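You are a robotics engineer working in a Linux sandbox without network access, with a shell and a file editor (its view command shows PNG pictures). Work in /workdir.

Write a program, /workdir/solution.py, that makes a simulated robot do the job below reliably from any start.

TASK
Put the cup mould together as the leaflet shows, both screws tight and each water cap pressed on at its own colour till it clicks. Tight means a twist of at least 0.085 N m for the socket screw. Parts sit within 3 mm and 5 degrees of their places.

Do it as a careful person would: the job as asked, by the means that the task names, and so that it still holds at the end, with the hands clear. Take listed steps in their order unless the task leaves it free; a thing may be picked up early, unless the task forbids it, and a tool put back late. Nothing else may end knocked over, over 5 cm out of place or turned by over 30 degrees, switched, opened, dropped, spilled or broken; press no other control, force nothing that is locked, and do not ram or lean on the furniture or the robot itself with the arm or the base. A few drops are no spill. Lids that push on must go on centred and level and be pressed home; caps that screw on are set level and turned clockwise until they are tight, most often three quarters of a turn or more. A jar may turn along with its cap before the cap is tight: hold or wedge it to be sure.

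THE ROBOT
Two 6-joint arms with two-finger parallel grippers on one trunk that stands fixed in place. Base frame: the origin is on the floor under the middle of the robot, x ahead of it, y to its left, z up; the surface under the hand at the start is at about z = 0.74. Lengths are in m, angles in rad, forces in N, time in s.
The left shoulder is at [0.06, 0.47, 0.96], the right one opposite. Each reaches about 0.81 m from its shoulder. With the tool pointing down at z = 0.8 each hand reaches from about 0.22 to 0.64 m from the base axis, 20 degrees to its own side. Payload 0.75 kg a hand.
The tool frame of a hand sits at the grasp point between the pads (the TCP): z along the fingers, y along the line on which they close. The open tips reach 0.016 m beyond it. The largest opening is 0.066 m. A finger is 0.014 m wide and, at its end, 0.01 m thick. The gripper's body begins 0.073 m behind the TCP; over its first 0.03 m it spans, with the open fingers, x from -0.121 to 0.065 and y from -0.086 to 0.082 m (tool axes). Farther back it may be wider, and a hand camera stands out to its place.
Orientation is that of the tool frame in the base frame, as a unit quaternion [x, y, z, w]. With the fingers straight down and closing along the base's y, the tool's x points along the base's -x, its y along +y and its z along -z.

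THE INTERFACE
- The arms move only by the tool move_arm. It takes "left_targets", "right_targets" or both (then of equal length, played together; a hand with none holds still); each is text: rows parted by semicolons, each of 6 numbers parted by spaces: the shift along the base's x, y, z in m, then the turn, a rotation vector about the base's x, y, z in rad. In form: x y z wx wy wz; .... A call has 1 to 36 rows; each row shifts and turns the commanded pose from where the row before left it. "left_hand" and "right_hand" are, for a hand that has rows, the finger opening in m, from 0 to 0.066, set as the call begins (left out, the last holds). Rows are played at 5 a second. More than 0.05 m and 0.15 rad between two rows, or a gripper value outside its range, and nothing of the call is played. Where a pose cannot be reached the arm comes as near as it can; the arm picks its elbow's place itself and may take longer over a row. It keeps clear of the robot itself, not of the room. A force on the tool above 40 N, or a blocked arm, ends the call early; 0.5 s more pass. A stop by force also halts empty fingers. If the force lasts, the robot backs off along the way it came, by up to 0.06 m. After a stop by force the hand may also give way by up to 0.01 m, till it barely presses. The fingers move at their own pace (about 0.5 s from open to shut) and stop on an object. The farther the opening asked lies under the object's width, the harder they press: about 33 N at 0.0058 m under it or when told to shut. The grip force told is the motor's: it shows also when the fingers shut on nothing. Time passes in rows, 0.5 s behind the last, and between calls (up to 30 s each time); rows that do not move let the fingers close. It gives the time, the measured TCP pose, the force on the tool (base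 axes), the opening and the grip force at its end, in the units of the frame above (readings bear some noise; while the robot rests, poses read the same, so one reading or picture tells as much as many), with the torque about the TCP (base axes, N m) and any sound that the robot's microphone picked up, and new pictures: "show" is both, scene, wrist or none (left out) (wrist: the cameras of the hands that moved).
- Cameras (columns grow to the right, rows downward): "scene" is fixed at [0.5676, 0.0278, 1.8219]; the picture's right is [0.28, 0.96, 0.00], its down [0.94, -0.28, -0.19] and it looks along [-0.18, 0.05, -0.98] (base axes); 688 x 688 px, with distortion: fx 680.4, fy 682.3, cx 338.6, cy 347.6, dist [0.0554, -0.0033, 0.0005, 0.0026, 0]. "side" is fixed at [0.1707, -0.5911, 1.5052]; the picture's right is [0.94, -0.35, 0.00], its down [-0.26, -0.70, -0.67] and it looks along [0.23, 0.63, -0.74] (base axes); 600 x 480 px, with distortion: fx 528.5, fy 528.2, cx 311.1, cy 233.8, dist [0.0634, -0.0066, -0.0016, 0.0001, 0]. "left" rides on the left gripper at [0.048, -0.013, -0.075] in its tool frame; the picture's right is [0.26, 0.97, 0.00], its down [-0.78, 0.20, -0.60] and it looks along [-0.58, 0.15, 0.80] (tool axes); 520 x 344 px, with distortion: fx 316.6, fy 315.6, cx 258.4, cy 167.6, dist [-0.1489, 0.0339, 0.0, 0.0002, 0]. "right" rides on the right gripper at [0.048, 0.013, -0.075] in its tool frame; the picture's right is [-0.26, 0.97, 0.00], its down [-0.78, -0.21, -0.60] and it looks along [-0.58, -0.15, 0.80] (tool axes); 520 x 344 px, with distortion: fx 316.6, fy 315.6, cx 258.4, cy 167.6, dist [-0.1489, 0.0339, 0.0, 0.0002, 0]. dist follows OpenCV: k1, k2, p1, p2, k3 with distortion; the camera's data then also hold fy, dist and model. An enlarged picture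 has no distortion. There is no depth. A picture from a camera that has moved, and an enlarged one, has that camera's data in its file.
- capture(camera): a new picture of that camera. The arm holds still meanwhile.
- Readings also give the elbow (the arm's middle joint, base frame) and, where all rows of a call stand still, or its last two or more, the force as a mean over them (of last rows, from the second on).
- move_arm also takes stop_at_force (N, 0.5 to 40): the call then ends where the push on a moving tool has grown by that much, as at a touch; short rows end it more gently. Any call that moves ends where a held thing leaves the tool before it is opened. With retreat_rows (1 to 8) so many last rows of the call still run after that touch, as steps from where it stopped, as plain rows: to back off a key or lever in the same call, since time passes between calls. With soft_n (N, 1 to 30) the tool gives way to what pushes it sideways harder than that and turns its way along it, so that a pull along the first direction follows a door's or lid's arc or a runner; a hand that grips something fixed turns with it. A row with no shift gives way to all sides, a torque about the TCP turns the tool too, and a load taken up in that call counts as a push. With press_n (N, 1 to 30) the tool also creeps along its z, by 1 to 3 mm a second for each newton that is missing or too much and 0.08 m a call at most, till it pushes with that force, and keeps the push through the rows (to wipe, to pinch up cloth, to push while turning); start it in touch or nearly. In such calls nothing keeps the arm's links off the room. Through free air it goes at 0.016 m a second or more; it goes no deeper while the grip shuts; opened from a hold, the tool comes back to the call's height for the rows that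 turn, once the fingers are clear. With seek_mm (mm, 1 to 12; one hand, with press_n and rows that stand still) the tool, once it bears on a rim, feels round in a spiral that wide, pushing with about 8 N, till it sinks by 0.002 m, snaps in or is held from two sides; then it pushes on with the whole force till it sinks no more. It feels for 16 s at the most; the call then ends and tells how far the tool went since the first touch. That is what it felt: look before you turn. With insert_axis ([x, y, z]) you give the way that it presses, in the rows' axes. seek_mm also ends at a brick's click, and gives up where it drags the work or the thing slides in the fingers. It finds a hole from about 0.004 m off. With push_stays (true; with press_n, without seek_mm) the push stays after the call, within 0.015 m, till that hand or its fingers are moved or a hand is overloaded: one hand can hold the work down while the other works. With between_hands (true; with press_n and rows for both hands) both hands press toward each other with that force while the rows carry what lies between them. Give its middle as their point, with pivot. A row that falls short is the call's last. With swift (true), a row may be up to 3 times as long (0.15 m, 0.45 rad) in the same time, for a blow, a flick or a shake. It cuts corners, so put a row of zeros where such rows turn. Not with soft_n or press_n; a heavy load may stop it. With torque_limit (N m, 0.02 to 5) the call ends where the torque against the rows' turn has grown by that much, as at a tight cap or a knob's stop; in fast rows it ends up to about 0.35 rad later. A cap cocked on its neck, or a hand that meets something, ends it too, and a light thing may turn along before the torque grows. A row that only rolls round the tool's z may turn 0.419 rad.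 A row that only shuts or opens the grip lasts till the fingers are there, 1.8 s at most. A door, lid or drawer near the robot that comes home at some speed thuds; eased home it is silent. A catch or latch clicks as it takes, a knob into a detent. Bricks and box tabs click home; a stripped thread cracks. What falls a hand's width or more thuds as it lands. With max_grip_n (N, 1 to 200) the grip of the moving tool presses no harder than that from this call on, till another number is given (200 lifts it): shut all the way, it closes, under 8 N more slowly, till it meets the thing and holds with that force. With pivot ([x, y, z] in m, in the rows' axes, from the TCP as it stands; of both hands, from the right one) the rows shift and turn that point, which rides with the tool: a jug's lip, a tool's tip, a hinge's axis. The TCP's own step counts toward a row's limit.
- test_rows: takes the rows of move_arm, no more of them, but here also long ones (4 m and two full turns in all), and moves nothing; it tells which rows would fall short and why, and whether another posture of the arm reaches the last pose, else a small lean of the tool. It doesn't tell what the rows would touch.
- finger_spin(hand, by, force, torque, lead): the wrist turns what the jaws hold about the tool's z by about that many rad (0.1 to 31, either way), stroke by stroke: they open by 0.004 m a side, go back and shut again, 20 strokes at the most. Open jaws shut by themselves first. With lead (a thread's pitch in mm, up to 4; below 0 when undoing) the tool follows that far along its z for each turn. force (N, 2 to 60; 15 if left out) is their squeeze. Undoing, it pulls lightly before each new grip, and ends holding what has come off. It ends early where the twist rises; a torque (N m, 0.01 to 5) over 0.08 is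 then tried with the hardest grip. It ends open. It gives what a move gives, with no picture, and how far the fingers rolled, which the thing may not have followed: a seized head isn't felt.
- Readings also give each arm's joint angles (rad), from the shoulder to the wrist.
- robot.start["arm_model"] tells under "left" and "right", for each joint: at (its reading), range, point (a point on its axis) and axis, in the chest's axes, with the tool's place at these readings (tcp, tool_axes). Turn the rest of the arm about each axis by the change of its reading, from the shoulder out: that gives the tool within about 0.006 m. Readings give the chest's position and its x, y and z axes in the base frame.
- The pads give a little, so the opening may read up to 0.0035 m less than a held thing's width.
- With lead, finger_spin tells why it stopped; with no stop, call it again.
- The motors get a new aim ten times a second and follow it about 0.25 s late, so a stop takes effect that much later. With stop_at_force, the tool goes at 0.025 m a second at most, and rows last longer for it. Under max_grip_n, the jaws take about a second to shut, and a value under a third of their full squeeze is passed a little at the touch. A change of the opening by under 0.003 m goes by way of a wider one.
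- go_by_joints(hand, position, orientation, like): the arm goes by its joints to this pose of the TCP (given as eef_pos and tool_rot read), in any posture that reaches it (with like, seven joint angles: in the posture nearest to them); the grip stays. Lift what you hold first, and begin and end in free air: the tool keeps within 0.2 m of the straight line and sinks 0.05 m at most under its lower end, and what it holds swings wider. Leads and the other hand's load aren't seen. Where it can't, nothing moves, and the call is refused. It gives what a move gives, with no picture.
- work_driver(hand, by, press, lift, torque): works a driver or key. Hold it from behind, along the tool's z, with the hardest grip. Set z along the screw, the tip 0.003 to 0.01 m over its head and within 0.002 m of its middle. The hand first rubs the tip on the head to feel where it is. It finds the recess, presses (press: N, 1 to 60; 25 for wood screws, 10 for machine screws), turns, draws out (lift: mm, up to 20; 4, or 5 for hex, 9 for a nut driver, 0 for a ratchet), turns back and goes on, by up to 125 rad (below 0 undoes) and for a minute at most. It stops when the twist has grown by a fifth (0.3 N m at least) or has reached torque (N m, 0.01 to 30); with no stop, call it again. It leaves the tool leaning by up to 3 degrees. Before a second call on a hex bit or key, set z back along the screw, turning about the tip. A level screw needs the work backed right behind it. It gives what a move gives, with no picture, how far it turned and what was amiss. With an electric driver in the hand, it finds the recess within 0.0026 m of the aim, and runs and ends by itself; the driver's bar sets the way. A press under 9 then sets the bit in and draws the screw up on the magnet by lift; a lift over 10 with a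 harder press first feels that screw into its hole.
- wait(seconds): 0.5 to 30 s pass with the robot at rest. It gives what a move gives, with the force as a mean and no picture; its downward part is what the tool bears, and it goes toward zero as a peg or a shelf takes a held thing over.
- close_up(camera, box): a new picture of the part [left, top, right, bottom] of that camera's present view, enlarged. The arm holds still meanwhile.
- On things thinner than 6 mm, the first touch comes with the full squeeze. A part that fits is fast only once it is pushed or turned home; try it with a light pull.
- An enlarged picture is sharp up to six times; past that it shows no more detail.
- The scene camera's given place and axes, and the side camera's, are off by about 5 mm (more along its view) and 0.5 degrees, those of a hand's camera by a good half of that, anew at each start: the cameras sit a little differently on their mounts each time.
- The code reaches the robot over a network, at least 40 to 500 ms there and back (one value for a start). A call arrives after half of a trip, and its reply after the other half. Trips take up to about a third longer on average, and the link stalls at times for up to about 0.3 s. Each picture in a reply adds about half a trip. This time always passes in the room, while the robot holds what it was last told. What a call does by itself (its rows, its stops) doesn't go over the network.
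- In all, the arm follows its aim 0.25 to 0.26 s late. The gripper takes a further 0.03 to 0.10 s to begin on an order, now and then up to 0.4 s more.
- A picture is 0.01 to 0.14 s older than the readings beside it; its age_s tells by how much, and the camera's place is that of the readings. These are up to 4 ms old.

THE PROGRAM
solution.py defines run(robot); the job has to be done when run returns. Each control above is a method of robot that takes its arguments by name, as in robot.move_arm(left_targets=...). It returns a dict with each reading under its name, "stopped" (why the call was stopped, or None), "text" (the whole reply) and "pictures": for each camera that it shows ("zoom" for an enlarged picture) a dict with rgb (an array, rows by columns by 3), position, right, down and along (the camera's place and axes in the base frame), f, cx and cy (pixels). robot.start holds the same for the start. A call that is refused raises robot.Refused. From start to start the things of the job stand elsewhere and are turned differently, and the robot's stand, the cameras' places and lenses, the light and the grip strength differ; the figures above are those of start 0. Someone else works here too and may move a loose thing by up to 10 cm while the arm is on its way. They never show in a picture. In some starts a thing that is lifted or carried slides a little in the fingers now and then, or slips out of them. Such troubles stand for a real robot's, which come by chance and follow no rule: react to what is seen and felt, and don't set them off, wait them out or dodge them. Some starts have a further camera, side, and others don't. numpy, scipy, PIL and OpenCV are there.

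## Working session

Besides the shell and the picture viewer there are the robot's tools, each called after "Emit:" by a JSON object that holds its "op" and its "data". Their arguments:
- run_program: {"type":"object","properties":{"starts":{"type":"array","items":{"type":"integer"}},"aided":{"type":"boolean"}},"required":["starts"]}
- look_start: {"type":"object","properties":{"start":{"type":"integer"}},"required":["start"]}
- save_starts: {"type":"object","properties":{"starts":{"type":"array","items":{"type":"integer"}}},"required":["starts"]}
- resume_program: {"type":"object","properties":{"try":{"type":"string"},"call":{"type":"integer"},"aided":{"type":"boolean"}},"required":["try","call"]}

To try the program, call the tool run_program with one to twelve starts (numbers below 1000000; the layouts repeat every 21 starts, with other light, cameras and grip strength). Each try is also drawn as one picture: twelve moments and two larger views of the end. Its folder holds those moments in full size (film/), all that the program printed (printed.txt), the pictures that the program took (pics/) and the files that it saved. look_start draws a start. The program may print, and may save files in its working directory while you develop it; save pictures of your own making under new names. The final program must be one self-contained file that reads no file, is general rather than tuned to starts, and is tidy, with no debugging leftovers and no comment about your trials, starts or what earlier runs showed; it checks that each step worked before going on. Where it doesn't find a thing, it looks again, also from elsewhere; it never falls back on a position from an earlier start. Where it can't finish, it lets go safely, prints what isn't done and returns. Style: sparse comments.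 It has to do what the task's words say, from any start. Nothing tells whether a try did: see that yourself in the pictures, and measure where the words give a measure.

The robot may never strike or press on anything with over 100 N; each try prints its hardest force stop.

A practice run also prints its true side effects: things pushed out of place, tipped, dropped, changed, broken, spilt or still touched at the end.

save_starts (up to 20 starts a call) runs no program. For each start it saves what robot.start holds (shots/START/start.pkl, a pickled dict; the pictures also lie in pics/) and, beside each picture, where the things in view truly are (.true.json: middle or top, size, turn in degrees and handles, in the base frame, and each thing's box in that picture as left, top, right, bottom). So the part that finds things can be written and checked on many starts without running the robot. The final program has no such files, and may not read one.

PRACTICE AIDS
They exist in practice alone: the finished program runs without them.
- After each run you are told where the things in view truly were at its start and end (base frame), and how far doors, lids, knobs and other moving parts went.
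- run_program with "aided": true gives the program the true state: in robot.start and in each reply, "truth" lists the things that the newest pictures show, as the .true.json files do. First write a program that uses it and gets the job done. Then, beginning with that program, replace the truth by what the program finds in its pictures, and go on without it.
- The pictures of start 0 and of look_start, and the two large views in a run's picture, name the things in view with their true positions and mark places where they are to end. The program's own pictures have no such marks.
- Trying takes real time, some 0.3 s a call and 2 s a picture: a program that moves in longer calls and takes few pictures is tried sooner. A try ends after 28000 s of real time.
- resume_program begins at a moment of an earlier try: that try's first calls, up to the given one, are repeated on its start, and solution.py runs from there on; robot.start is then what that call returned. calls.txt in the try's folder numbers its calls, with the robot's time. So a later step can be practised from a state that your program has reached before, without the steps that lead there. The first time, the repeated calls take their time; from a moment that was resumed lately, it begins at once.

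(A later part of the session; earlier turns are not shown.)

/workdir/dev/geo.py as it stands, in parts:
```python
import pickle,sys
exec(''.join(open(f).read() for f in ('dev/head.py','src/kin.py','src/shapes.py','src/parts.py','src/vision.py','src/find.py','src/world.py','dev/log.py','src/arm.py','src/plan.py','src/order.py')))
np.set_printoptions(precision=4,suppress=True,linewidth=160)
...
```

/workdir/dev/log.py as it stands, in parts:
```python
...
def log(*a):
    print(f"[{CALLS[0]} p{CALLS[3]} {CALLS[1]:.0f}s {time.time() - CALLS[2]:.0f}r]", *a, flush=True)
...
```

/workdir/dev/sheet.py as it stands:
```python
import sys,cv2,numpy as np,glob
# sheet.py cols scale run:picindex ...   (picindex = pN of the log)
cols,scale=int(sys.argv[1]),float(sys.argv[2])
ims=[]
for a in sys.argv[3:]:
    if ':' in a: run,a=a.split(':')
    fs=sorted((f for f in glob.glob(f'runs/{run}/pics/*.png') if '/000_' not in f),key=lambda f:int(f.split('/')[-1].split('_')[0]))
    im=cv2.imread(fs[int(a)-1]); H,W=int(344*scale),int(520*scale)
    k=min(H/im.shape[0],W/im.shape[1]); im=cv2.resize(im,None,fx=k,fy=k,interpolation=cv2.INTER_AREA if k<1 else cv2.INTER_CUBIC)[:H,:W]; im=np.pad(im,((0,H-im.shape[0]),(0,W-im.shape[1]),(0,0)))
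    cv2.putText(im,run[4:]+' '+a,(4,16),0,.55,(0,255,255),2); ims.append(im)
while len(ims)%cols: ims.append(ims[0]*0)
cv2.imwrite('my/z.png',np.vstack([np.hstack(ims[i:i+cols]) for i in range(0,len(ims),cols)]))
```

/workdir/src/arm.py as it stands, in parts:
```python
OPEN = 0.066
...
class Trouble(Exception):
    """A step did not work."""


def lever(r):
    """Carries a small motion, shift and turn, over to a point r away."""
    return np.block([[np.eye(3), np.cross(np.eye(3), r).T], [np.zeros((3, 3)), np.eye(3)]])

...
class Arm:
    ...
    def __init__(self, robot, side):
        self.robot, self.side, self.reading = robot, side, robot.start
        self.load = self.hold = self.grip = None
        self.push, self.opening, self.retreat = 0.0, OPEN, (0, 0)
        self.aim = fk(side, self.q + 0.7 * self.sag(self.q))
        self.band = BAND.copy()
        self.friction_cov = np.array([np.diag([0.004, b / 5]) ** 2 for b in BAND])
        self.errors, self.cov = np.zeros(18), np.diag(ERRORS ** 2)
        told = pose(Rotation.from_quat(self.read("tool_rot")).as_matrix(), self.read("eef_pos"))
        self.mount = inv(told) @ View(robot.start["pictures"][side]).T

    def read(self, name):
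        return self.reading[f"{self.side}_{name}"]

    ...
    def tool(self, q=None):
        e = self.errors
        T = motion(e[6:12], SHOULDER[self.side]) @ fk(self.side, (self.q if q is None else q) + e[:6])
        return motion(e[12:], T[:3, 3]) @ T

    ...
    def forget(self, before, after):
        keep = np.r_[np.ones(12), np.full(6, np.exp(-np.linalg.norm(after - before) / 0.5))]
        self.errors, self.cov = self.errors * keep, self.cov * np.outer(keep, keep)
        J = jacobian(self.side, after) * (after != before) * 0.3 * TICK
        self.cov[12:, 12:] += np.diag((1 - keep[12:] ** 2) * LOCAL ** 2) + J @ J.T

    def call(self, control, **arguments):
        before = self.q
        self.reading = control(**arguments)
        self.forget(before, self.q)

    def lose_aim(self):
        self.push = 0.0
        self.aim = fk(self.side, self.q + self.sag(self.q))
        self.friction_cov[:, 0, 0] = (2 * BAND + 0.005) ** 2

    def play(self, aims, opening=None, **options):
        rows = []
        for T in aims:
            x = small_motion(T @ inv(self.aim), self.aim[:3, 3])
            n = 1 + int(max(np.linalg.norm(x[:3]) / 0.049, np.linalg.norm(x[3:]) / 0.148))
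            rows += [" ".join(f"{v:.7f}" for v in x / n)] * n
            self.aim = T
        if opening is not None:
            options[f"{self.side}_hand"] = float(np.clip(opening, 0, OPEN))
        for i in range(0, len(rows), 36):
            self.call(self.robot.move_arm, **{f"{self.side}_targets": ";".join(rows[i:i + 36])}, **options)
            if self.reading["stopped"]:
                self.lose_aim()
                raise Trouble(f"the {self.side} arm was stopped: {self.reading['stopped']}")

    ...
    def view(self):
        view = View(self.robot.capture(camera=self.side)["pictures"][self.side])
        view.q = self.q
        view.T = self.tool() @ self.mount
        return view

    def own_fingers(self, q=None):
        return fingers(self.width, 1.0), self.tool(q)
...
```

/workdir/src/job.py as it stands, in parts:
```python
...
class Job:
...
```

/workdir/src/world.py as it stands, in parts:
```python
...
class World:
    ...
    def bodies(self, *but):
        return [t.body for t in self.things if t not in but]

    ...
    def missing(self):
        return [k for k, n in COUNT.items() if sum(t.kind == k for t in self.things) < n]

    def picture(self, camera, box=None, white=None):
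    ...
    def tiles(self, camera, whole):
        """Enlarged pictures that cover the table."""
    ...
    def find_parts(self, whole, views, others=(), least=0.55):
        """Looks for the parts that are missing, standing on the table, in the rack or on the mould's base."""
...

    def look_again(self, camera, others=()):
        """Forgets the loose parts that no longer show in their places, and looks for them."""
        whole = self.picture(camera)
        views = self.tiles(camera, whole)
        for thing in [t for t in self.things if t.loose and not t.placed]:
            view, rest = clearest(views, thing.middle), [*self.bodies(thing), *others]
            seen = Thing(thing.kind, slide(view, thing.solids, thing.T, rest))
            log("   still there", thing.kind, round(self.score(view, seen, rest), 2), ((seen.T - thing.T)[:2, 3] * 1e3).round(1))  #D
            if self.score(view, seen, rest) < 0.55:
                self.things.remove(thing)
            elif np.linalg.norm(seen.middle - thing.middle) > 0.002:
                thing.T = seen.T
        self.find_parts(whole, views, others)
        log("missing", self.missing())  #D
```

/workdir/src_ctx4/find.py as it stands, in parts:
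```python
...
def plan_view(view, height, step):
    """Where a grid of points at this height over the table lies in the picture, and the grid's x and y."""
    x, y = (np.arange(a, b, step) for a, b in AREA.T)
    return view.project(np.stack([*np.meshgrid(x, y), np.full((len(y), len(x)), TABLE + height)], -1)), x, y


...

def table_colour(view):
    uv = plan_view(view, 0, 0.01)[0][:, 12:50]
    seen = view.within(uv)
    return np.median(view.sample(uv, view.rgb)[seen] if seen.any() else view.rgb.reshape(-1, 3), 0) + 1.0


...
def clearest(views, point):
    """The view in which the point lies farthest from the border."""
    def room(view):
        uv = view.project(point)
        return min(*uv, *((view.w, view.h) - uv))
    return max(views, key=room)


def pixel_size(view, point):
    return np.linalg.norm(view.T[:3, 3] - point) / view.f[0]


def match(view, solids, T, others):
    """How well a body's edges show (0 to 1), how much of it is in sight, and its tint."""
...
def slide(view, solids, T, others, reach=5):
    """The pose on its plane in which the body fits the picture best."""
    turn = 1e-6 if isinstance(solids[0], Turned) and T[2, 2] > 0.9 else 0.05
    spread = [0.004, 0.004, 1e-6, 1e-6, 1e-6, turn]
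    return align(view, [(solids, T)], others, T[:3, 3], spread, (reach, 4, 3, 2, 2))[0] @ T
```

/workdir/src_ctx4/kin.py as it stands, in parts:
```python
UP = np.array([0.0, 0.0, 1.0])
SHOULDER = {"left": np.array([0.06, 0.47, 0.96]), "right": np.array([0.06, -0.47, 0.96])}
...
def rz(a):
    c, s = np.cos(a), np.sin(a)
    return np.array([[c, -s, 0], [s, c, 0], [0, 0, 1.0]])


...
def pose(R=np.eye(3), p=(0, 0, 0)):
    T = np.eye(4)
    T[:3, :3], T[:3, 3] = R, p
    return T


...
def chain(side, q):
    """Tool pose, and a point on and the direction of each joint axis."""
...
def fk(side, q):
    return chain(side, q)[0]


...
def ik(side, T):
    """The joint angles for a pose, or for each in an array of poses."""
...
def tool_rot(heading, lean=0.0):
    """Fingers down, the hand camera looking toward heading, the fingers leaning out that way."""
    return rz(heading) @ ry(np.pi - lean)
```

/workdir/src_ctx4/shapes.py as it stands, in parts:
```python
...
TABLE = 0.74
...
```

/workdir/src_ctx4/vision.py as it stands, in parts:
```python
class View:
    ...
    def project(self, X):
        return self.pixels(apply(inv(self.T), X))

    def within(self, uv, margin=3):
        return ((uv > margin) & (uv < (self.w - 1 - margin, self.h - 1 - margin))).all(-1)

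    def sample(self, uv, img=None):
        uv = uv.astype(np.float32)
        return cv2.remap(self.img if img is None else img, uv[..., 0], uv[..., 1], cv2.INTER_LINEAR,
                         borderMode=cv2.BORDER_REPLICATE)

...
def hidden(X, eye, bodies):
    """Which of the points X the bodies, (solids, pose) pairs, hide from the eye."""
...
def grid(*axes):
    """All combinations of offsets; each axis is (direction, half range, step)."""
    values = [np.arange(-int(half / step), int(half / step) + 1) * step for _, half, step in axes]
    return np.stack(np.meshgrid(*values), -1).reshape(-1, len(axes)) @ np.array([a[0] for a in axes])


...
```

View /workdir/my/z.png

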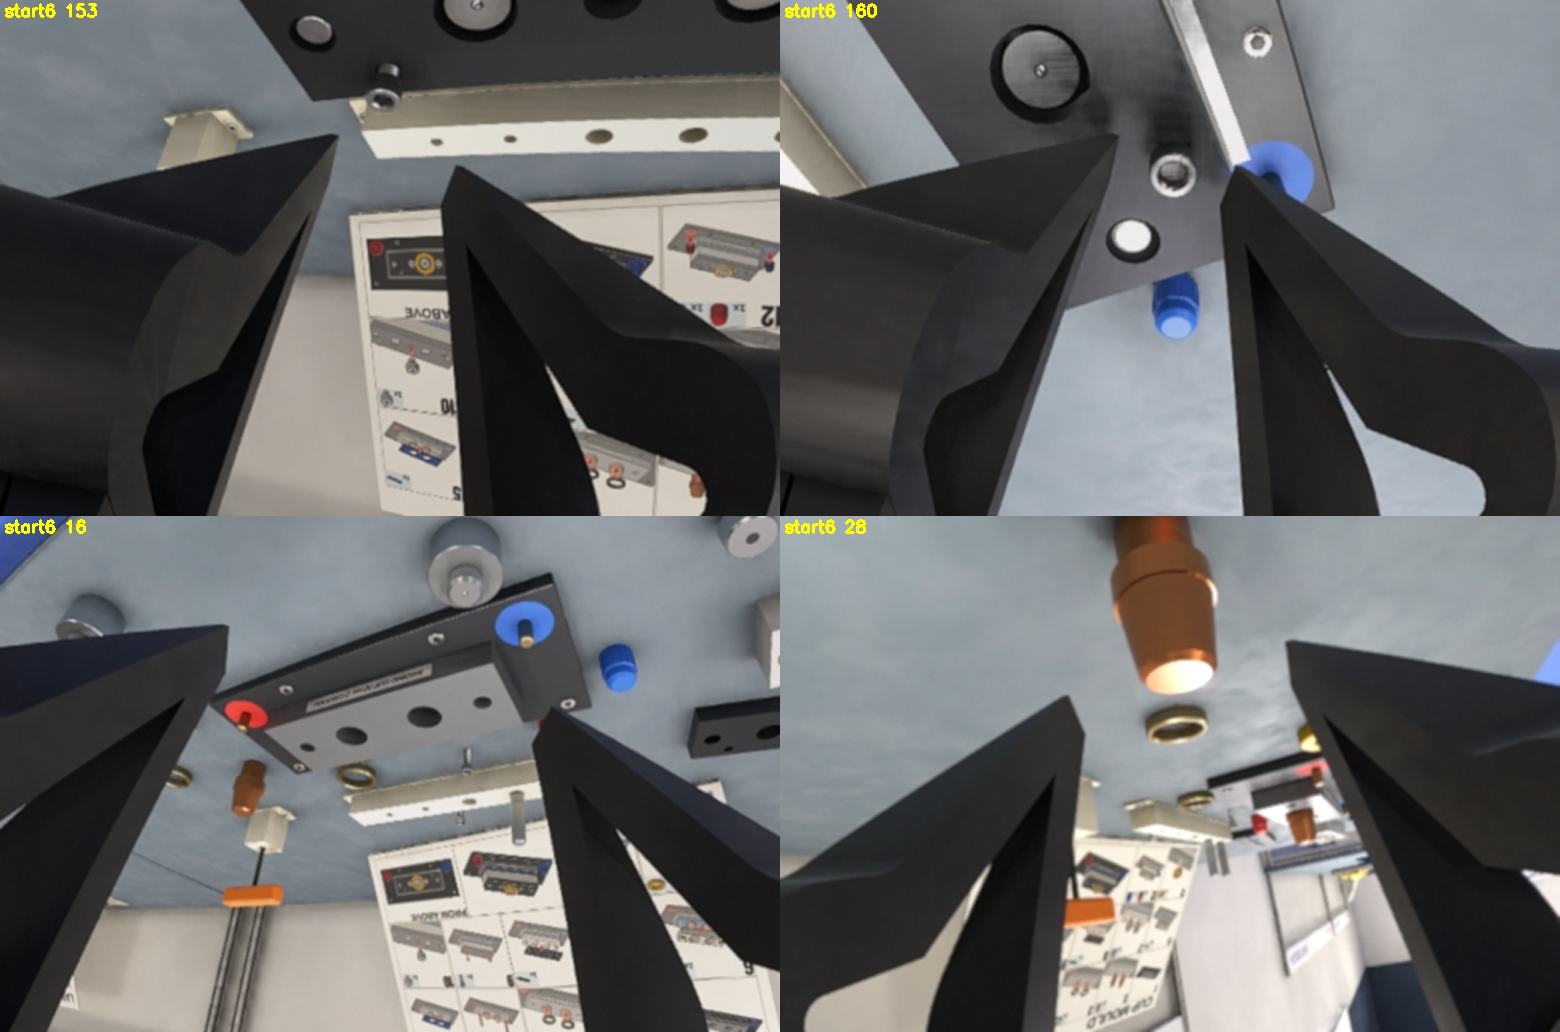

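```bash
cd /workdir; python3 dev/sheet.py 3 1.2 013_start12:1 2 3 013_start0:1 013_start8:1 013_start2:1; dev/L 013_start12 | head -20 | cut -c1-200; dev/L 013_start8 | sed -n '/cavity left\|cavity right/,$p' | grep -v locate | cut -c1-170 | head -60
```

```text
[8 p6 15s 190r] missing ['ring', 'insert', 'core', 'red cap']
[18 p11 77s 251r] locate 864 0.76 [ 15.9 9.3 0. -37.6 28.4 -32.9] 40.0
[18 p11 77s 252r] locate 796 0.87 [-0.6 1. -0.2 3.6 1.2 -0.9] 3.4
[18 p11 77s 254r] locate 706 0.76 [-0.7 -2.2 0.4 -4.4 4.8 -1.7] 2.8
[18 p11 77s 255r] locate 947 0.79 [ 1. -0.2 1.9 -3. 2.2 -1.6] 3.2
[18 p11 77s 256r] locate 198 0.96 [ 0.9 0.6 -1.7 2.9 -0. -1.1] 2.4
[29 p16 119s 312r] locate 907 0.89 [17.6 7.6 -0.9 6.6 16.9 16.1] 40.0
[29 p16 119s 314r] locate 1018 0.92 [-0. 0.6 -0. 5.9 2.1 -0.7] 3.6
[29 p16 119s 315r] locate 766 0.85 [ 0.7 -1.4 0.3 -3.4 -1.1 -0.7] 2.5
[29 p16 119s 316r] locate 888 0.82 [ 0.4 -0.2 1.3 0.9 -0.1 -0.6] 3.0
[29 p16 119s 317r] locate 670 0.85 [ 1. -0.3 -0.6 -2. -2.2 0.9] 1.7
[29 p16 119s 327r] core right 36.0 [array([0.067, 0.523, 0.044, 0.055, 0.036, 0. ]), array([5.427, 1.308, 0.044, 0.055, 0.03 , 0. ])] [ 0.6737 -0.109 0.74 ] [0.4767 0.0189 0.752 ] True
[31 p17 144s 336r] locate 201 0.33 [ 0. 0.8 -0.1 0.9 -0.1 -0.6] 4.5
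[31 p17 144s 337r] seen core 0.02 [-1.6 -2.4 -0. ]
[31 p17 144s 337r] TROUBLE the core is not where it was
[39 p22 154s 349r] still there stripper 0.84 [0. 0.]
[39 p22 154s 349r] still there runner 0.83 [0. 0.]
[39 p22 154s 349r] still there cavity 0.78 [0. 0.]
[39 p22 154s 350r] still there pillar 0.63 [-0. -0.1]
[39 p22 154s 351r] still there pillar 0.61 [-0. -0.]
[287 p77 597s 682r] cavity left 22.0 [array([ 1.064, -1.567, 0.066, 0.055, 0.025, 0. ]), array([ 0.667, -1.567, 0.066, 0.055, 0.05 , 0. ])] [0.509 0.3116 0.74 ] [0.5099 0
[289 p78 602s 686r] seen cavity 0.84 [ 0.1 1.2 -0. ]
[291 p79 604s 688r] seen cavity 0.81 [ 0.2 -0.5 -0. ]
[293 p79 607s 690r] at grasp 1 [ 0.1 -1.1 -0.2 0. -10.9 -1.9]
[294 p79 608s 690r] gripped 0.0519 33.5 [ -0.2 -0.9 -0.7 0.7 -10.7 -1.2]
[295 p79 611s 693r] lifted 0.0519 [1.9, 0.5, -9.0]
[296 p80 611s 694r] in hand 0.93 [ 0.13 -0.12 -0.27] [-0.28 -0.08 -0.06]
[298 p81 616s 697r] in hand 0.96 [ 0.04 -0.17 -0.25] [-0.44 -0.06 -0.06]
[298 p81 616s 698r] top 0.76 [-0.62 -0.28]
[300 p82 617s 699r] in hand 0.97 [ 0.02 -0.2 -0.23] [-0.52 -0.05 -0.06]
[300 p82 617s 700r] top 0.82 [-0.65 0.06]
[300 p82 617s 700r] hover [ 1.49 1.07 46.18 0.03 -0.34 0.39]
[302 p82 620s 702r] ready [-0.67 -1.95 42.52 -0.7 0.3 -0.12]
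[303 p82 621s 703r] touch [ 1.17 0.37 39.47 0.22 -0.06 -0.13] [12.4, -9.0, -3.9]
[304 p82 624s 705r] rubbed [-1.36 -1.45 36.38 -0.17 0.47 0.04] [2.9, -1.8, -5.2]
[305 p82 627s 708r] down [ 0.82 3.6 33.25 0.42 -1.09 0.63] [-7.3, 8.9, 12.6]
[306 p82 628s 710r] pressed 6 [ 0.78 4.33 32.86 0.78 -1.26 0.78] [-7.0, 7.6, 14.0]
[307 p82 630s 711r] down [ 0.52 5.72 32.59 0.42 -1.17 1.31] [-17.5, 15.8, 13.2]
[308 p82 634s 715r] pressed 10 [-0. 6.14 32.72 0.07 -1. 1.75] [-1.7, 2.5, 19.5]
[309 p82 636s 718r] down [ 0.77 5.93 33.41 0.16 -1.32 1.72] [-15.5, 13.0, 14.5]
[310 p82 640s 722r] pressed 14 [-2.22 5.75 31.89 -0.04 -0.89 2.04] [-3.6, 3.7, 19.2]
[311 p82 642s 725r] down [-0.37 6.41 31.65 0.23 -1.11 2.16] [-2.8, 7.5, 18.5]
[312 p82 646s 731r] pressed 18 [-2.64 6.19 31.15 -0.27 -0.96 2.26] [-2.7, 5.1, 22.0]
[313 p82 648s 735r] down [-1.91 7.15 31.27 0.06 -1.27 2.4 ] [-12.9, 14.7, 16.0]
[314 p82 652s 739r] pressed 22 [-3.07 6.93 30.07 -0.57 -1.21 2.77] [0.5, 1.5, 24.5]
[318 p83 656s 743r] placed 0.17 [-0.9 0.1 -2.6 1.4 -7.9 -1.1]
[319 p83 659s 747r] insert left 22.0 [array([ 0.247, -1.044, 0.032, 0.055, 0.038, 0. ]), array([ 8.832, -0.782, 0.032, 0.055, 0.05 , 0. ])] [ 0.4179 -0.0919 0.74 ] [0.509
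[321 p84 665s 750r] seen insert 0.54 [ 0.5 -0.4 0. ]
[323 p85 667s 753r] seen insert 0.58 [0.6 0.2 0. ]
[328 p85 673s 755r] at grasp 4 [ 0.2 2.3 -2.8 -0.6 -0.1 5. ]
[329 p85 675s 756r] gripped 0.0167 33.1 [-0.2 0.6 -2.8 -6.2 -4.3 2.3]
[330 p85 678s 757r] lifted 0.0167 [-7.4, 9.2, -3.3]
[331 p86 678s 758r] in hand 0.88 [ 0.84 -0.05 0.01] [-0.06 0.23 0. ]
[333 p87 681s 760r] in hand 0.84 [ 0.96 -0.05 -0.09] [-0.1 0.2 0. ]
[333 p87 681s 761r] top 0.15 [0. 0.]
[335 p88 683s 764r] in hand 0.66 [ 0.1 -0.13 0.14] [-0.29 1.52 0. ]
[335 p88 683s 764r] top 0.09 [0. 0.]
[335 p88 683s 764r] hover [ 8.25 5.43 55.14 0.09 -1.25 0.74]
[337 p88 685s 768r] ready [ 9.65 6.93 54.35 -0.1 -2.49 0.6 ]
[338 p88 689s 771r] TEXT | stops so far: 1, the hardest at 43 N | stopped in row 14 (left hand): the force on the tool passed its limit at 43 N (the readings are from aft
[338 p88 689s 771r] TROUBLE the left arm was stopped: stopped in row 14 (left hand): the force on the tool passed its limit at 43 N (the readings are from after the stop)
[339 p88 691s 772r] TEXT | stops so far: 1, the hardest at 43 N
[340 p88 697s 778r] TEXT | stops so far: 1, the hardest at 43 N
[341 p89 697s 779r] in hand 0.83 [-0.56 -0.44 0.31] [-0.58 2.18 0.01]
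[342 p89 698s 780r] TEXT | stops so far: 1, the hardest at 43 N
[343 p89 700s 780r] TEXT | stops so far: 1, the hardest at 43 N
[343 p89 700s 781r] lowered [-0.5 0.14 -0.01 0.05 0.15 0.03] [-0.7, 0.2, 4.0]
[344 p89 700s 781r] TEXT | stops so far: 1, the hardest at 43 N
[345 p89 702s 782r] TEXT | stops so far: 1, the hardest at 43 N
[346 p89 704s 783r] TEXT | stops so far: 1, the hardest at 43 N
[347 p90 704s 784r] seen insert 0.69 [ 0.2 -0.2 0. ]
[348 p90 707s 785r] TEXT | stops so far: 1, the hardest at 43 N
[349 p90 715s 788r] TEXT | stops so far: 1, the hardest at 43 N
[350 p90 716s 789r] TEXT | stops so far: 1, the hardest at 43 N
[359 p99 716s 798r] still there runner 0.78 [-0. -0.]
[359 p99 716s 799r] still there collar 0.86 [-0. 0.]
[359 p99 716s 799r] still there insert 0.84 [0.2 1. ]
[359 p99 716s 799r] still there insert 0.83 [0. 0.]
[359 p99 716s 799r] still there red cap 0.77 [-0.1 -0. ]
[359 p99 716s 799r] still there blue cap 0.71 [-0. 0.]
```

View /workdir/my/z.png

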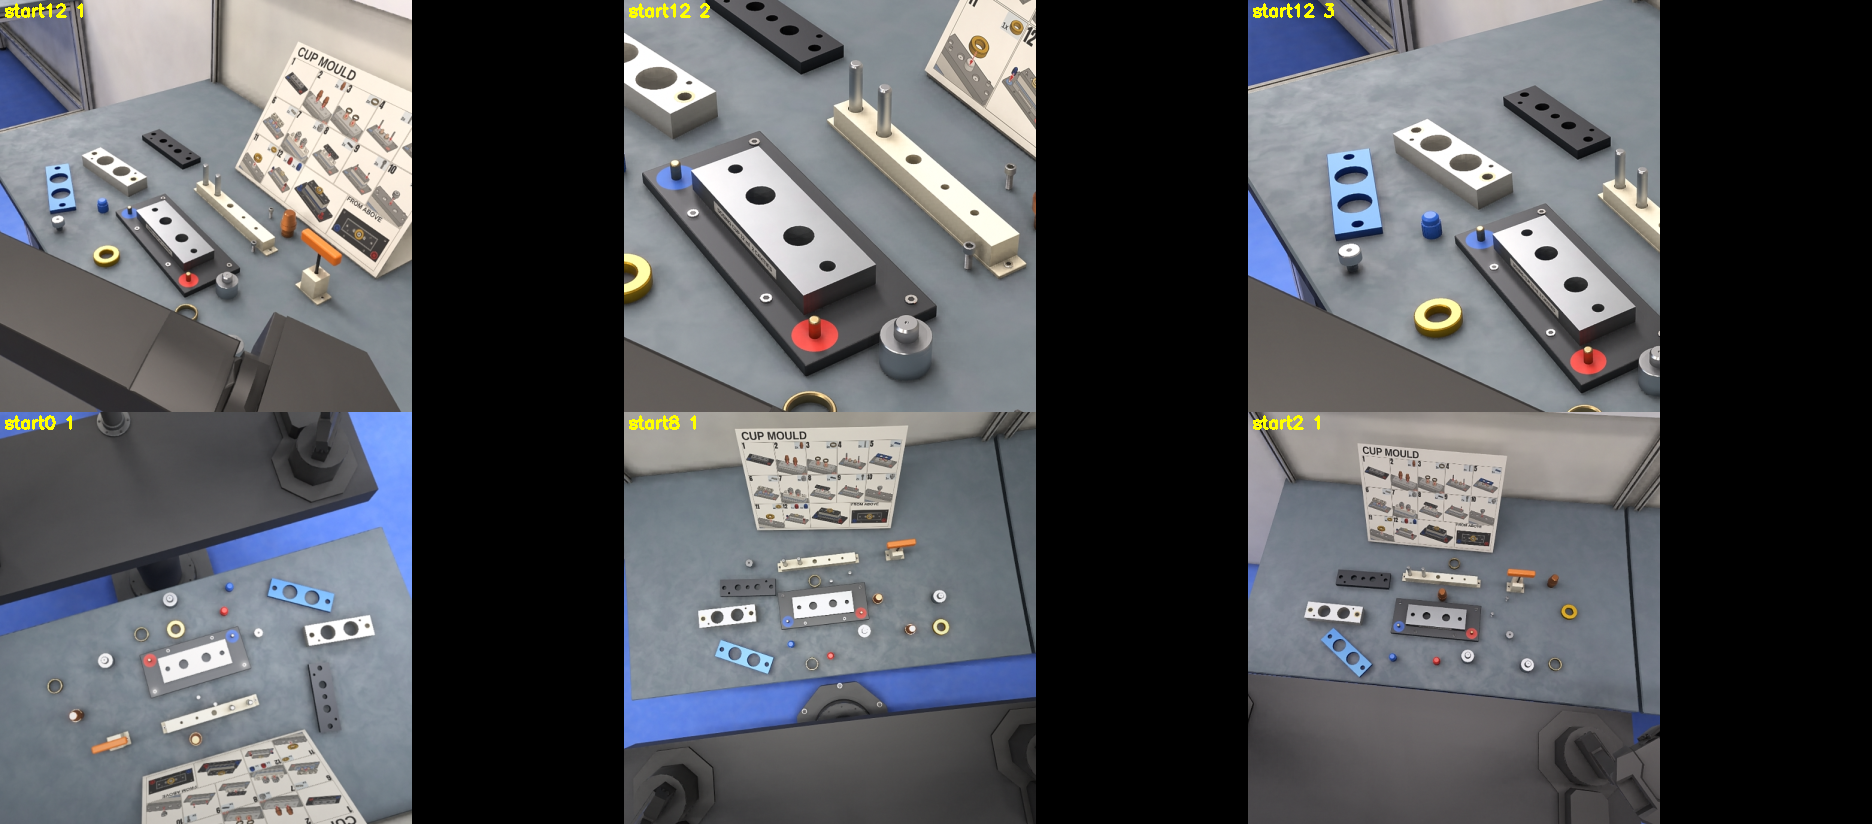

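```bash
cd /workdir; export OMP_NUM_THREADS=1 OPENBLAS_NUM_THREADS=1; cat > dev/a1.py <<'E'
exec(open('dev/geo.py').read())
for run in ('013_start6','013_start1','013_start8'):
    L=pickle.load(open(f'runs/{run}/log.pkl','rb'))
    lastq={}
    for i,(side,free,start,last,way,command,q,band,n) in enumerate(L):
        if side in lastq and abs(start[1:3]-lastq[side][1:3]).max()>0.08:
            print(run,i,side,'jump')
            for (s2,free,start,last,way,command,q,band,n) in [l for l in L[i:i+6] if l[0]==side][:3]:
                print('   ',free,n,way,((q-last)*1e3).round(1),((fk(side,q)-fk(side,last))[:3,3]*1e3).round(1))
        lastq[side]=q
E
python3 dev/a1.py; python3 - <<'E'
import json,glob
for s in range(20):
    d=json.load(open(glob.glob(f'/workdir/shots/{s}/pics/*scene.json')[0])); side=glob.glob(f'/workdir/shots/{s}/pics/*side.json')
    print(s,[round(x,2) for x in d['position']], [round(x,2) for x in json.load(open(side[0]))['position']] if side else '')
for r in sorted(glob.glob('/workdir/runs/008*')):
    d=json.load(open(r+'/pics/000_scene.json')); print(r[-7:],[round(x,2) for x in d['position']])
E
```

```text
013_start6 53 right jump
    False 4 [ 0. -1. -1. -1.  1.  1.] [ 0.   2.9  9.7  1.2 -9.3  3.7] [-0.7 -0.5 -4.2]
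    True 25 [-1. -1.  1. -1.  1.  1.] [ 2.2  1.5  6.9  0.6 -7.   8.2] [ 0.2  0.8 -2.4]
013_start6 54 right jump
    True 25 [-1. -1.  1. -1.  1.  1.] [ 2.2  1.5  6.9  0.6 -7.   8.2] [ 0.2  0.8 -2.4]
013_start6 95 left jump
    False 7 [ 0. -1. -1.  1.  1. -1.] [  0.    5.9  38.4  -0.5 -17.2   1.1] [ -4.4   2.2 -16.1]
    True 28 [ 1. -1.  1.  1.  1.  1.] [  0.7  22.6   9.9   0.  -23.6   7.9] [ 1.1  2.  -8.8]
    True 31 [-1.  1.  1. -1. -1.  1.] [ -9.8 -10.   20.4   0.7  -9.7  -7.6] [-5.1 -3.7 -0.5]
013_start6 96 left jump
    True 28 [ 1. -1.  1.  1.  1.  1.] [  0.7  22.6   9.9   0.  -23.6   7.9] [ 1.1  2.  -8.8]
    True 31 [-1.  1.  1. -1. -1.  1.] [ -9.8 -10.   20.4   0.7  -9.7  -7.6] [-5.1 -3.7 -0.5]
    True 3 [ 1.  1. -1. -1. -1.  1.] [ 4.  -1.7  6.1  0.9  5.8 -0.3] [-1.2  3.5 -1.4]
013_start6 97 left jump
    True 31 [-1.  1.  1. -1. -1.  1.] [ -9.8 -10.   20.4   0.7  -9.7  -7.6] [-5.1 -3.7 -0.5]
    True 3 [ 1.  1. -1. -1. -1.  1.] [ 4.  -1.7  6.1  0.9  5.8 -0.3] [-1.2  3.5 -1.4]
    True 4 [-1.  1. -1. -1. -1.  1.] [  1.7  12.9 -24.5   1.1  16.6  -4.6] [ 2.3  0.1 -0.5]
013_start6 98 left jump
    True 3 [ 1.  1. -1. -1. -1.  1.] [ 4.  -1.7  6.1  0.9  5.8 -0.3] [-1.2  3.5 -1.4]
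    True 4 [-1.  1. -1. -1. -1.  1.] [  1.7  12.9 -24.5   1.1  16.6  -4.6] [ 2.3  0.1 -0.5]
    True 1 [ 0.  0.  1. -1. -1.  1.] [ 0.   2.  -5.6 -0.4 -1.7 -2.1] [ 1.4 -0.8  0.7]
013_start6 227 left jump
    False 4 [ 0. -1. -1.  0.  1.  0.] [ 0.   1.5  9.1  0.  -3.6  0. ] [-1.1  0.2 -3.6]
    True 21 [ 1. -1.  1. -1.  1. -1.] [ 12.7  -8.4   9.6 -11.6  -6.1  20.3] [-1.8 -0.7 -0.5]
    True 29 [-1.  1.  1.  1. -1.  1.] [-4.2  4.  -2.4  4.8 -1.6 -1.3] [ 0.2 -1.4 -1.5]
013_start6 228 left jump
    True 21 [ 1. -1.  1. -1.  1. -1.] [ 12.7  -8.4   9.6 -11.6  -6.1  20.3] [-1.8 -0.7 -0.5]
    True 29 [-1.  1.  1.  1. -1.  1.] [-4.2  4.  -2.4  4.8 -1.6 -1.3] [ 0.2 -1.4 -1.5]
    True 3 [ 1.  1.  1. -1. -1.  1.] [-1.   7.1  1.1  4.2 -3.7 -3.8] [-0.9  0.4 -4.1]
013_start6 229 left jump
    True 29 [-1.  1.  1.  1. -1.  1.] [-4.2  4.  -2.4  4.8 -1.6 -1.3] [ 0.2 -1.4 -1.5]
    True 3 [ 1.  1.  1. -1. -1.  1.] [-1.   7.1  1.1  4.2 -3.7 -3.8] [-0.9  0.4 -4.1]
    True 3 [ 1.  1.  1. -1. -1.  1.] [-1.3  2.  -2.6  4.3  1.5 -4.9] [ 0.2  0.  -0.4]
013_start6 230 left jump
    True 3 [ 1.  1.  1. -1. -1.  1.] [-1.   7.1  1.1  4.2 -3.7 -3.8] [-0.9  0.4 -4.1]
    True 3 [ 1.  1.  1. -1. -1.  1.] [-1.3  2.  -2.6  4.3  1.5 -4.9] [ 0.2  0.  -0.4]
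    True 1 [ 0.  0.  1. -1. -1.  1.] [ 2.   4.  -3.1 -0.9 -1.5 -0.3] [ 0.7  0.8 -1.3]
013_start1 17 right jump
    False 7 [ 0. -1. -1.  1.  1. -1.] [  0.   13.2  16.2  -3.6 -11.5  -1.4] [ -2.7  -1.6 -10.9]
    True 24 [-1. -1.  1.  1.  1. -1.] [ -3.5   9.5  15.3  -1.7 -19.7  -5.2] [-1.1 -0.6 -6.9]
    True 30 [ 1.  1.  1. -1. -1.  1.] [ 0.5 -2.   6.4 -1.7 -1.8 10.8] [-1.6 -0.6 -0.8]
013_start1 18 right jump
    True 24 [-1. -1.  1.  1.  1. -1.] [ -3.5   9.5  15.3  -1.7 -19.7  -5.2] [-1.1 -0.6 -6.9]
    True 30 [ 1.  1.  1. -1. -1.  1.] [ 0.5 -2.   6.4 -1.7 -1.8 10.8] [-1.6 -0.6 -0.8]
    True 3 [-1.  1. -1.  1. -1. -1.] [ 0.4  2.3 -0.8  4.2  7.5 -3. ] [-1.7  0.2 -1.1]
013_start1 19 right jump
    True 30 [ 1.  1.  1. -1. -1.  1.] [ 0.5 -2.   6.4 -1.7 -1.8 10.8] [-1.6 -0.6 -0.8]
    True 3 [-1.  1. -1.  1. -1. -1.] [ 0.4  2.3 -0.8  4.2  7.5 -3. ] [-1.7  0.2 -1.1]
    True 4 [-1.  1. -1. -1. -1.  1.] [-3.   1.1 -4.5 -1.8 -2.  -5.8] [ 2.4 -0.9  0.7]
013_start1 20 right jump
    True 3 [-1.  1. -1.  1. -1. -1.] [ 0.4  2.3 -0.8  4.2  7.5 -3. ] [-1.7  0.2 -1.1]
    True 4 [-1.  1. -1. -1. -1.  1.] [-3.   1.1 -4.5 -1.8 -2.  -5.8] [ 2.4 -0.9  0.7]
    True 1 [ 1.  0.  1.  0. -1.  1.] [ 1.8  0.  -3.8 -4.   0.6  1.5] [1.2 0.8 1. ]
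0 [0.57, 0.03, 1.82] [0.17, -0.59, 1.51]
1 [0.55, 0.11, 1.78] [0.1, -0.68, 1.34]
2 [0.04, -0.15, 1.79] [-0.05, -1.06, 1.65]
3 [0.77, -0.46, 1.61] [-0.03, -0.7, 1.87]
4 [0.07, -0.03, 2.14] [0.37, -0.76, 1.39]
5 [0.0, 0.1, 2.17] [0.26, -0.36, 1.71]
6 [0.75, -0.08, 1.75] [0.2, -0.66, 1.41]
7 [-0.2, 0.13, 2.13] [0.62, -0.88, 1.79]
8 [0.34, 0.03, 1.79] [0.17, 0.7, 1.42]
9 [0.7, 0.01, 2.15] [0.02, 0.8, 1.36]
10 [0.28, 0.12, 1.79] [0.01, -1.07, 1.67]
11 [0.46, 0.27, 1.82] [0.08, 0.74, 1.47]
12 [0.09, -0.71, 1.41] [-0.15, -1.3, 1.81]
13 [0.32, 0.28, 1.85] [0.22, -0.57, 1.45]
14 [0.09, 0.08, 1.77] [0.46, 0.67, 1.5]
15 [0.03, 0.08, 1.78] [0.04, -0.71, 1.37]
16 [0.17, 0.17, 1.83] [0.19, 1.15, 1.62]
17 [0.07, -0.02, 1.8] [0.78, -0.62, 1.45]
18 [0.33, -0.15, 1.73] [0.17, 0.83, 1.46]
19 [0.6, -0.12, 1.85] [-0.04, -0.65, 1.93]
start21 [0.27, 0.17, 1.82]
start23 [-0.14, -0.26, 2.09]
start26 [0.21, 0.2, 1.86]
start29 [0.74, 0.12, 1.73]
start31 [0.5, -0.11, 2.18]
start33 [0.14, -0.29, 2.12]
```

```bash
cd /workdir; cp -r src src_ctx5; python3 - <<'E'
import re
def sub(path, old, new, n=1):
    s=open(path).read(); assert s.count(old)>=1, (path, old); 
    if n==1: assert s.count(old)==1, (path, old, s.count(old))
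    open(path,'w').write(s.replace(old,new))
# arm
sub('src/arm.py','''    """A step did not work."""
''','''    """A step did not work."""


class Stop(Trouble):
    """The robot ended a move early."""
''')
sub('src/arm.py','''        self.push, self.opening, self.retreat = 0.0, OPEN, (0, 0)
''','''        self.push, self.opening, self.retreat, self.clicks = 0.0, OPEN, (0, 0), 0
''')
sub('src/arm.py','''        self.reading = control(**arguments)
        self.forget(before, self.q)

    def lose_aim(self):
        self.push = 0.0
        self.aim = fk(self.side, self.q + self.sag(self.q))
''','''        self.reading = control(**arguments)
        self.clicks += any("heard" in line and "click" in line for line in self.reading["text"].splitlines())
        self.forget(before, self.q)

    def lose_aim(self):
        """A stop sets the aim to the measured pose, from which the arm sinks as far as friction lets it."""
        self.push = 0.0
        sag = self.sag(self.q)
        self.aim = fk(self.side, self.q + sag - np.clip(sag, -self.band, self.band))
''')
sub('src/arm.py','raise Trouble(f"the {self.side} arm was stopped','raise Stop(f"the {self.side} arm was stopped')
sub('src/arm.py','''        view.T = self.tool() @ self.mount
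        return view
''','''        view.T = self.tool() @ self.mount
        snapshot(self)  #D
        return view
''')
# find
sub('src/find.py','''def table_colour(view):
    uv = plan_view(view, 0, 0.01)[0][:, 12:50]
    seen = view.within(uv)
    return np.median(view.sample(uv, view.rgb)[seen] if seen.any() else view.rgb.reshape(-1, 3), 0) + 1.0
''','''def table_colour(view, hiding=()):
    points = grid((X, 0.2, 0.01), (Y, 0.6, 0.01)) + (0.47, 0, TABLE)
    uv = view.project(points)
    seen = view.within(uv) & ~hidden(points, view.T[:3, 3], hiding)
    return np.median(view.sample(uv[None], view.rgb)[0, seen] if seen.any() else view.rgb.reshape(-1, 3), 0) + 1.0
''')
# world
s=open('src/world.py').read()
i=s.index('    def look_again')
s=s[:i]+'''    def revise(self, whole, views, others=()):
        """Forgets the loose parts that do not show where they should, and looks for those that are missing."""
        for thing in [t for t in self.things if t.loose and not t.placed]:
            view, rest = clearest(views, thing.middle), [*self.bodies(thing), *others]
            if view.within(view.project(thing.middle), 10) and pixel_size(view, thing.middle) < 0.0013:
                T = slide(view, thing.solids, thing.T, rest)
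                score, sight, _ = match(view, thing.solids, T, rest)
                log("   still there", thing.kind, round(score, 2), round(sight, 2), ((T - thing.T)[:2, 3] * 1e3).round(1))  #D
                if sight > 0.75 and score < 0.25:
                    self.things.remove(thing)
                elif sight > 0.75 and score > 0.6 and np.linalg.norm((T - thing.T)[:3, 3]) > 0.003:
                    thing.T = T
        if self.missing():
            log("   looking for", self.missing())  #D
            self.find_parts(whole, views, others)
            log("   missing", self.missing())  #D

    def look_again(self, camera):
        whole = self.picture(camera)
        self.revise(whole, self.tiles(camera, whole))

    def look_with_hand(self, view, own_fingers):
        view.white = table_colour(view, [own_fingers, *self.bodies()])
        self.revise(view, [view], [own_fingers])
'''
open('src/world.py','w').write(s)
E
cat > dev/log.py <<'E'


import pickle, time, traceback
np.set_printoptions(precision=4, suppress=True, linewidth=200)
LOG, SNAPS, NOTES, WORLD = [], [], [], []
CALLS = [0, 0.0, time.time(), 0]
LOGFILE = []
def log(*a):
    head = f"[{CALLS[0]} p{CALLS[3]} {CALLS[1]:.0f}s {time.time() - CALLS[2]:.0f}r]"
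    print(head, *a, flush=True, file=LOGFILE[0] if LOGFILE else None)
    if str(a[0]).startswith(("TROUBLE", "NOTE")):
        NOTES.append(head + " " + " ".join(map(str, a))[:110])
def snapshot(arm):
    w = WORLD[0]
    SNAPS.append(dict(p=CALLS[3], side=arm.side, q=arm.q, errors=arm.errors.copy(), cov=arm.cov.copy(), mount=arm.mount, width=arm.width,
                      load=w.things.index(arm.load) if arm.load in w.things else None, grip=arm.grip, tool=arm.tool(),
                      things=[(t.kind, t.T.copy(), t.placed) for t in w.things], corrections=dict(w.corrections)))
class Counted:
    def __init__(s, robot):
        s.robot, s.start, s.Refused = robot, robot.start, robot.Refused
        s.seen = {}
    def __getattr__(s, name):
        def f(**k):
            CALLS[0] += 1
            r = getattr(s.robot, name)(**k)
            CALLS[1] = r.get("t", CALLS[1])
            CALLS[3] += bool(r.get("pictures"))
            if name not in ("capture", "close_up"):
                odd = [l for l in r["text"].split("\n") if not l.startswith(("t:", "left_", "right_", "chest", "stops so far")) and "joints allow" not in l]
                if odd: log("      TEXT", " | ".join(odd)[:300])
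            for x in r.get("truth") or []:
                if "screw" in x["name"] and x["foot_top_z"][0] > 0.8:
                    key = tuple(np.round(x["centre"][:2], 2)); val = (x["foot_top_z"], x.get("yaw"))
                    if s.seen.get(key) != val and x["foot_top_z"][0] < 0.815: s.seen[key] = val; log("      TRUTH", x)
            return r
        return f
E
cat > dev/main.py <<'E'


def run(robot):
    LOGFILE.append(open("log.txt", "w"))
    robot = Counted(robot)
    try:
        job = Job(robot)
        WORLD.append(job.world)
        job.work()
    except Exception:
        traceback.print_exc(file=LOGFILE[0])
        NOTES.append(traceback.format_exc()[-300:])
    log("NOTE end")
    pickle.dump((LOG, SNAPS), open("log.pkl", "wb"))
    LOGFILE[0].close()
    print("\n".join(NOTES[-14:]))
E
python3 - <<'E'
import pickle
for s in ('0','12'):
    d=pickle.load(open(f'/workdir/shots/{s}/start.pkl','rb')); print([k for k in d.keys()]); print(d['text'][-300:] if 'text' in d else '')
E
```

```text
['stopped', 'text', 't', 'left_eef_pos', 'left_tool_rot', 'left_contact_force', 'left_wrist_torque', 'left_gripper_width', 'left_gripper_force', 'left_joint angles', 'left_elbow', 'right_eef_pos', 'right_tool_rot', 'right_contact_force', 'right_wrist_torque', 'right_gripper_width', 'right_gripper_force', 'right_joint angles', 'right_elbow', 'chest position', 'chest axes', 'pictures', 'arm_model']

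right_wrist_torque: [-0.03, 0.03, -0.02]
right_gripper_width: 0.066
right_gripper_force: 0.1
right_joint angles: [1.077, 0.419, 0.0, 0.99, 0.002, 1.749, 1.072]
right_elbow: [0.1438, -0.3146, 1.21]
chest position: [0.0002, 0.0001, 0.96]
chest axes: [[1.0, 0.0, 0.0], [0.0, 1.0, 0.0], [0.0, 0.0, 1.0]]
['stopped', 'text', 't', 'left_eef_pos', 'left_tool_rot', 'left_contact_force', 'left_wrist_torque', 'left_gripper_width', 'left_gripper_force', 'left_joint angles', 'left_elbow', 'right_eef_pos', 'right_tool_rot', 'right_contact_force', 'right_wrist_torque', 'right_gripper_width', 'right_gripper_force', 'right_joint angles', 'right_elbow', 'chest position', 'chest axes', 'pictures', 'arm_model']
ight_wrist_torque: [0.01, -0.01, -0.03]
right_gripper_width: 0.0661
right_gripper_force: 0.0
right_joint angles: [0.895, 0.225, 0.0, 1.459, 0.0, 1.473, 0.89]
right_elbow: [0.1387, -0.3712, 1.2376]
chest position: [0.0001, -0.0001, 0.96]
chest axes: [[1.0, 0.0, 0.0], [0.0, 1.0, 0.0], [0.0, 0.0, 1.0]]
```

```bash
cd /workdir; export OMP_NUM_THREADS=1 OPENBLAS_NUM_THREADS=1; cat > dev/a2.py <<'E'
exec(open('dev/geo.py').read())
import json,glob
cams=[json.load(open(glob.glob(f'shots/{s}/pics/*scene.json')[0]))['position'] for s in range(20)]+[json.load(open(r+'/pics/000_scene.json'))['position'] for r in sorted(glob.glob('runs/008*'))]
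cams+=[json.load(open(glob.glob(f'shots/{s}/pics/*side.json')[0]))['position'] for s in range(20)]
table=grid((X,0.24,0.02),(Y,0.5,0.02))+(0.48,0,TABLE)
def shadow(side,T,eye):
    P=chain(side,ik(side,T))[1]
    P=np.vstack([np.linspace(a,b,8) for a,b in zip(P[1:4],[*P[2:4],T[:3,3]])])
    rays=table-eye; rays/=np.linalg.norm(rays,axis=1)[:,None]
    return (np.linalg.norm(np.cross(rays[:,None],P-eye),axis=2).min(1)<0.07).mean()
for k,eye in enumerate(np.array(cams)):
    out=[]
    for side,s in(('left',1),('right',-1)):
        out.append([round(100*shadow(side,pose(tool_rot(b*s),SHOULDER[side]+0.26*rz(b*s)[:,0]+0.02*UP),eye)) for b in (0.92,1.5,-1.4)])
    print(k,eye.round(2),out)
print(ik('left',pose(tool_rot(1.5),SHOULDER['left']+0.26*rz(1.5)[:,0]+0.02*UP)))
E
python3 dev/a2.py
```

```text
0 [0.57 0.03 1.82] [[0, 0, 0], [0, 0, 0]]
1 [0.55 0.11 1.78] [[0, 0, 0], [0, 0, 0]]
2 [ 0.04 -0.15  1.79] [[0, 0, 1], [0, 0, 2]]
3 [ 0.77 -0.46  1.61] [[0, 0, 0], [0, 0, 0]]
4 [ 0.07 -0.03  2.14] [[0, 0, 0], [0, 0, 0]]
5 [0.   0.1  2.17] [[0, 0, 1], [0, 0, 1]]
6 [ 0.75 -0.08  1.75] [[0, 0, 0], [0, 0, 0]]
7 [-0.2   0.13  2.13] [[0, 0, 8], [0, 0, 5]]
8 [0.34 0.03 1.79] [[0, 0, 0], [0, 0, 0]]
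9 [0.7  0.01 2.15] [[0, 0, 0], [0, 0, 0]]
10 [0.28 0.12 1.79] [[0, 0, 0], [0, 0, 0]]
11 [0.46 0.27 1.82] [[0, 0, 0], [0, 0, 0]]
12 [ 0.09 -0.71  1.41] [[0, 0, 0], [61, 7, 3]]
13 [0.32 0.28 1.85] [[0, 0, 0], [0, 0, 0]]
14 [0.09 0.08 1.77] [[0, 0, 0], [0, 0, 0]]
15 [0.03 0.08 1.78] [[0, 0, 2], [0, 0, 2]]
16 [0.17 0.17 1.83] [[0, 0, 0], [0, 0, 0]]
17 [ 0.07 -0.02  1.8 ] [[0, 0, 0], [0, 0, 0]]
18 [ 0.33 -0.15  1.73] [[0, 0, 0], [0, 0, 0]]
19 [ 0.6  -0.12  1.85] [[0, 0, 0], [0, 0, 0]]
20 [0.27 0.17 1.82] [[0, 0, 0], [0, 0, 0]]
21 [-0.14 -0.26  2.09] [[0, 0, 3], [0, 0, 7]]
22 [0.21 0.2  1.86] [[0, 0, 0], [0, 0, 0]]
23 [0.74 0.12 1.73] [[0, 0, 0], [0, 0, 0]]
24 [ 0.5  -0.11  2.18] [[0, 0, 0], [0, 0, 0]]
25 [ 0.14 -0.29  2.12] [[0, 0, 0], [0, 0, 0]]
26 [ 0.17 -0.59  1.51] [[0, 0, 0], [0, 0, 0]]
27 [ 0.1  -0.68  1.34] [[0, 0, 0], [100, 17, 2]]
28 [-0.05 -1.06  1.65] [[0, 0, 0], [58, 28, 14]]
29 [-0.03 -0.7   1.87] [[0, 0, 0], [7, 3, 7]]
30 [ 0.37 -0.76  1.39] [[0, 0, 0], [0, 0, 0]]
31 [ 0.26 -0.36  1.71] [[0, 0, 0], [0, 0, 0]]
32 [ 0.2  -0.66  1.41] [[0, 0, 0], [4, 0, 0]]
33 [ 0.62 -0.88  1.79] [[0, 0, 0], [0, 0, 0]]
34 [0.17 0.7  1.42] [[12, 0, 0], [0, 0, 0]]
35 [0.02 0.8  1.36] [[93, 74, 17], [0, 0, 0]]
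36 [ 0.01 -1.07  1.67] [[0, 0, 0], [41, 11, 5]]
37 [0.08 0.74 1.47] [[38, 4, 3], [0, 0, 0]]
38 [-0.15 -1.3   1.81] [[0, 0, 0], [53, 29, 16]]
39 [ 0.22 -0.57  1.45] [[0, 0, 0], [0, 0, 0]]
40 [0.46 0.67 1.5 ] [[0, 0, 0], [0, 0, 0]]
41 [ 0.04 -0.71  1.37] [[0, 0, 0], [100, 55, 22]]
42 [0.19 1.15 1.62] [[15, 0, 0], [0, 0, 0]]
43 [ 0.78 -0.62  1.45] [[0, 0, 0], [0, 0, 0]]
44 [0.17 0.83 1.46] [[21, 0, 0], [0, 0, 0]]
45 [-0.04 -0.65  1.93] [[0, 0, 0], [5, 2, 6]]
[ 1.5    -0.2868  2.1445  0.      1.2839 -0.    ]
```

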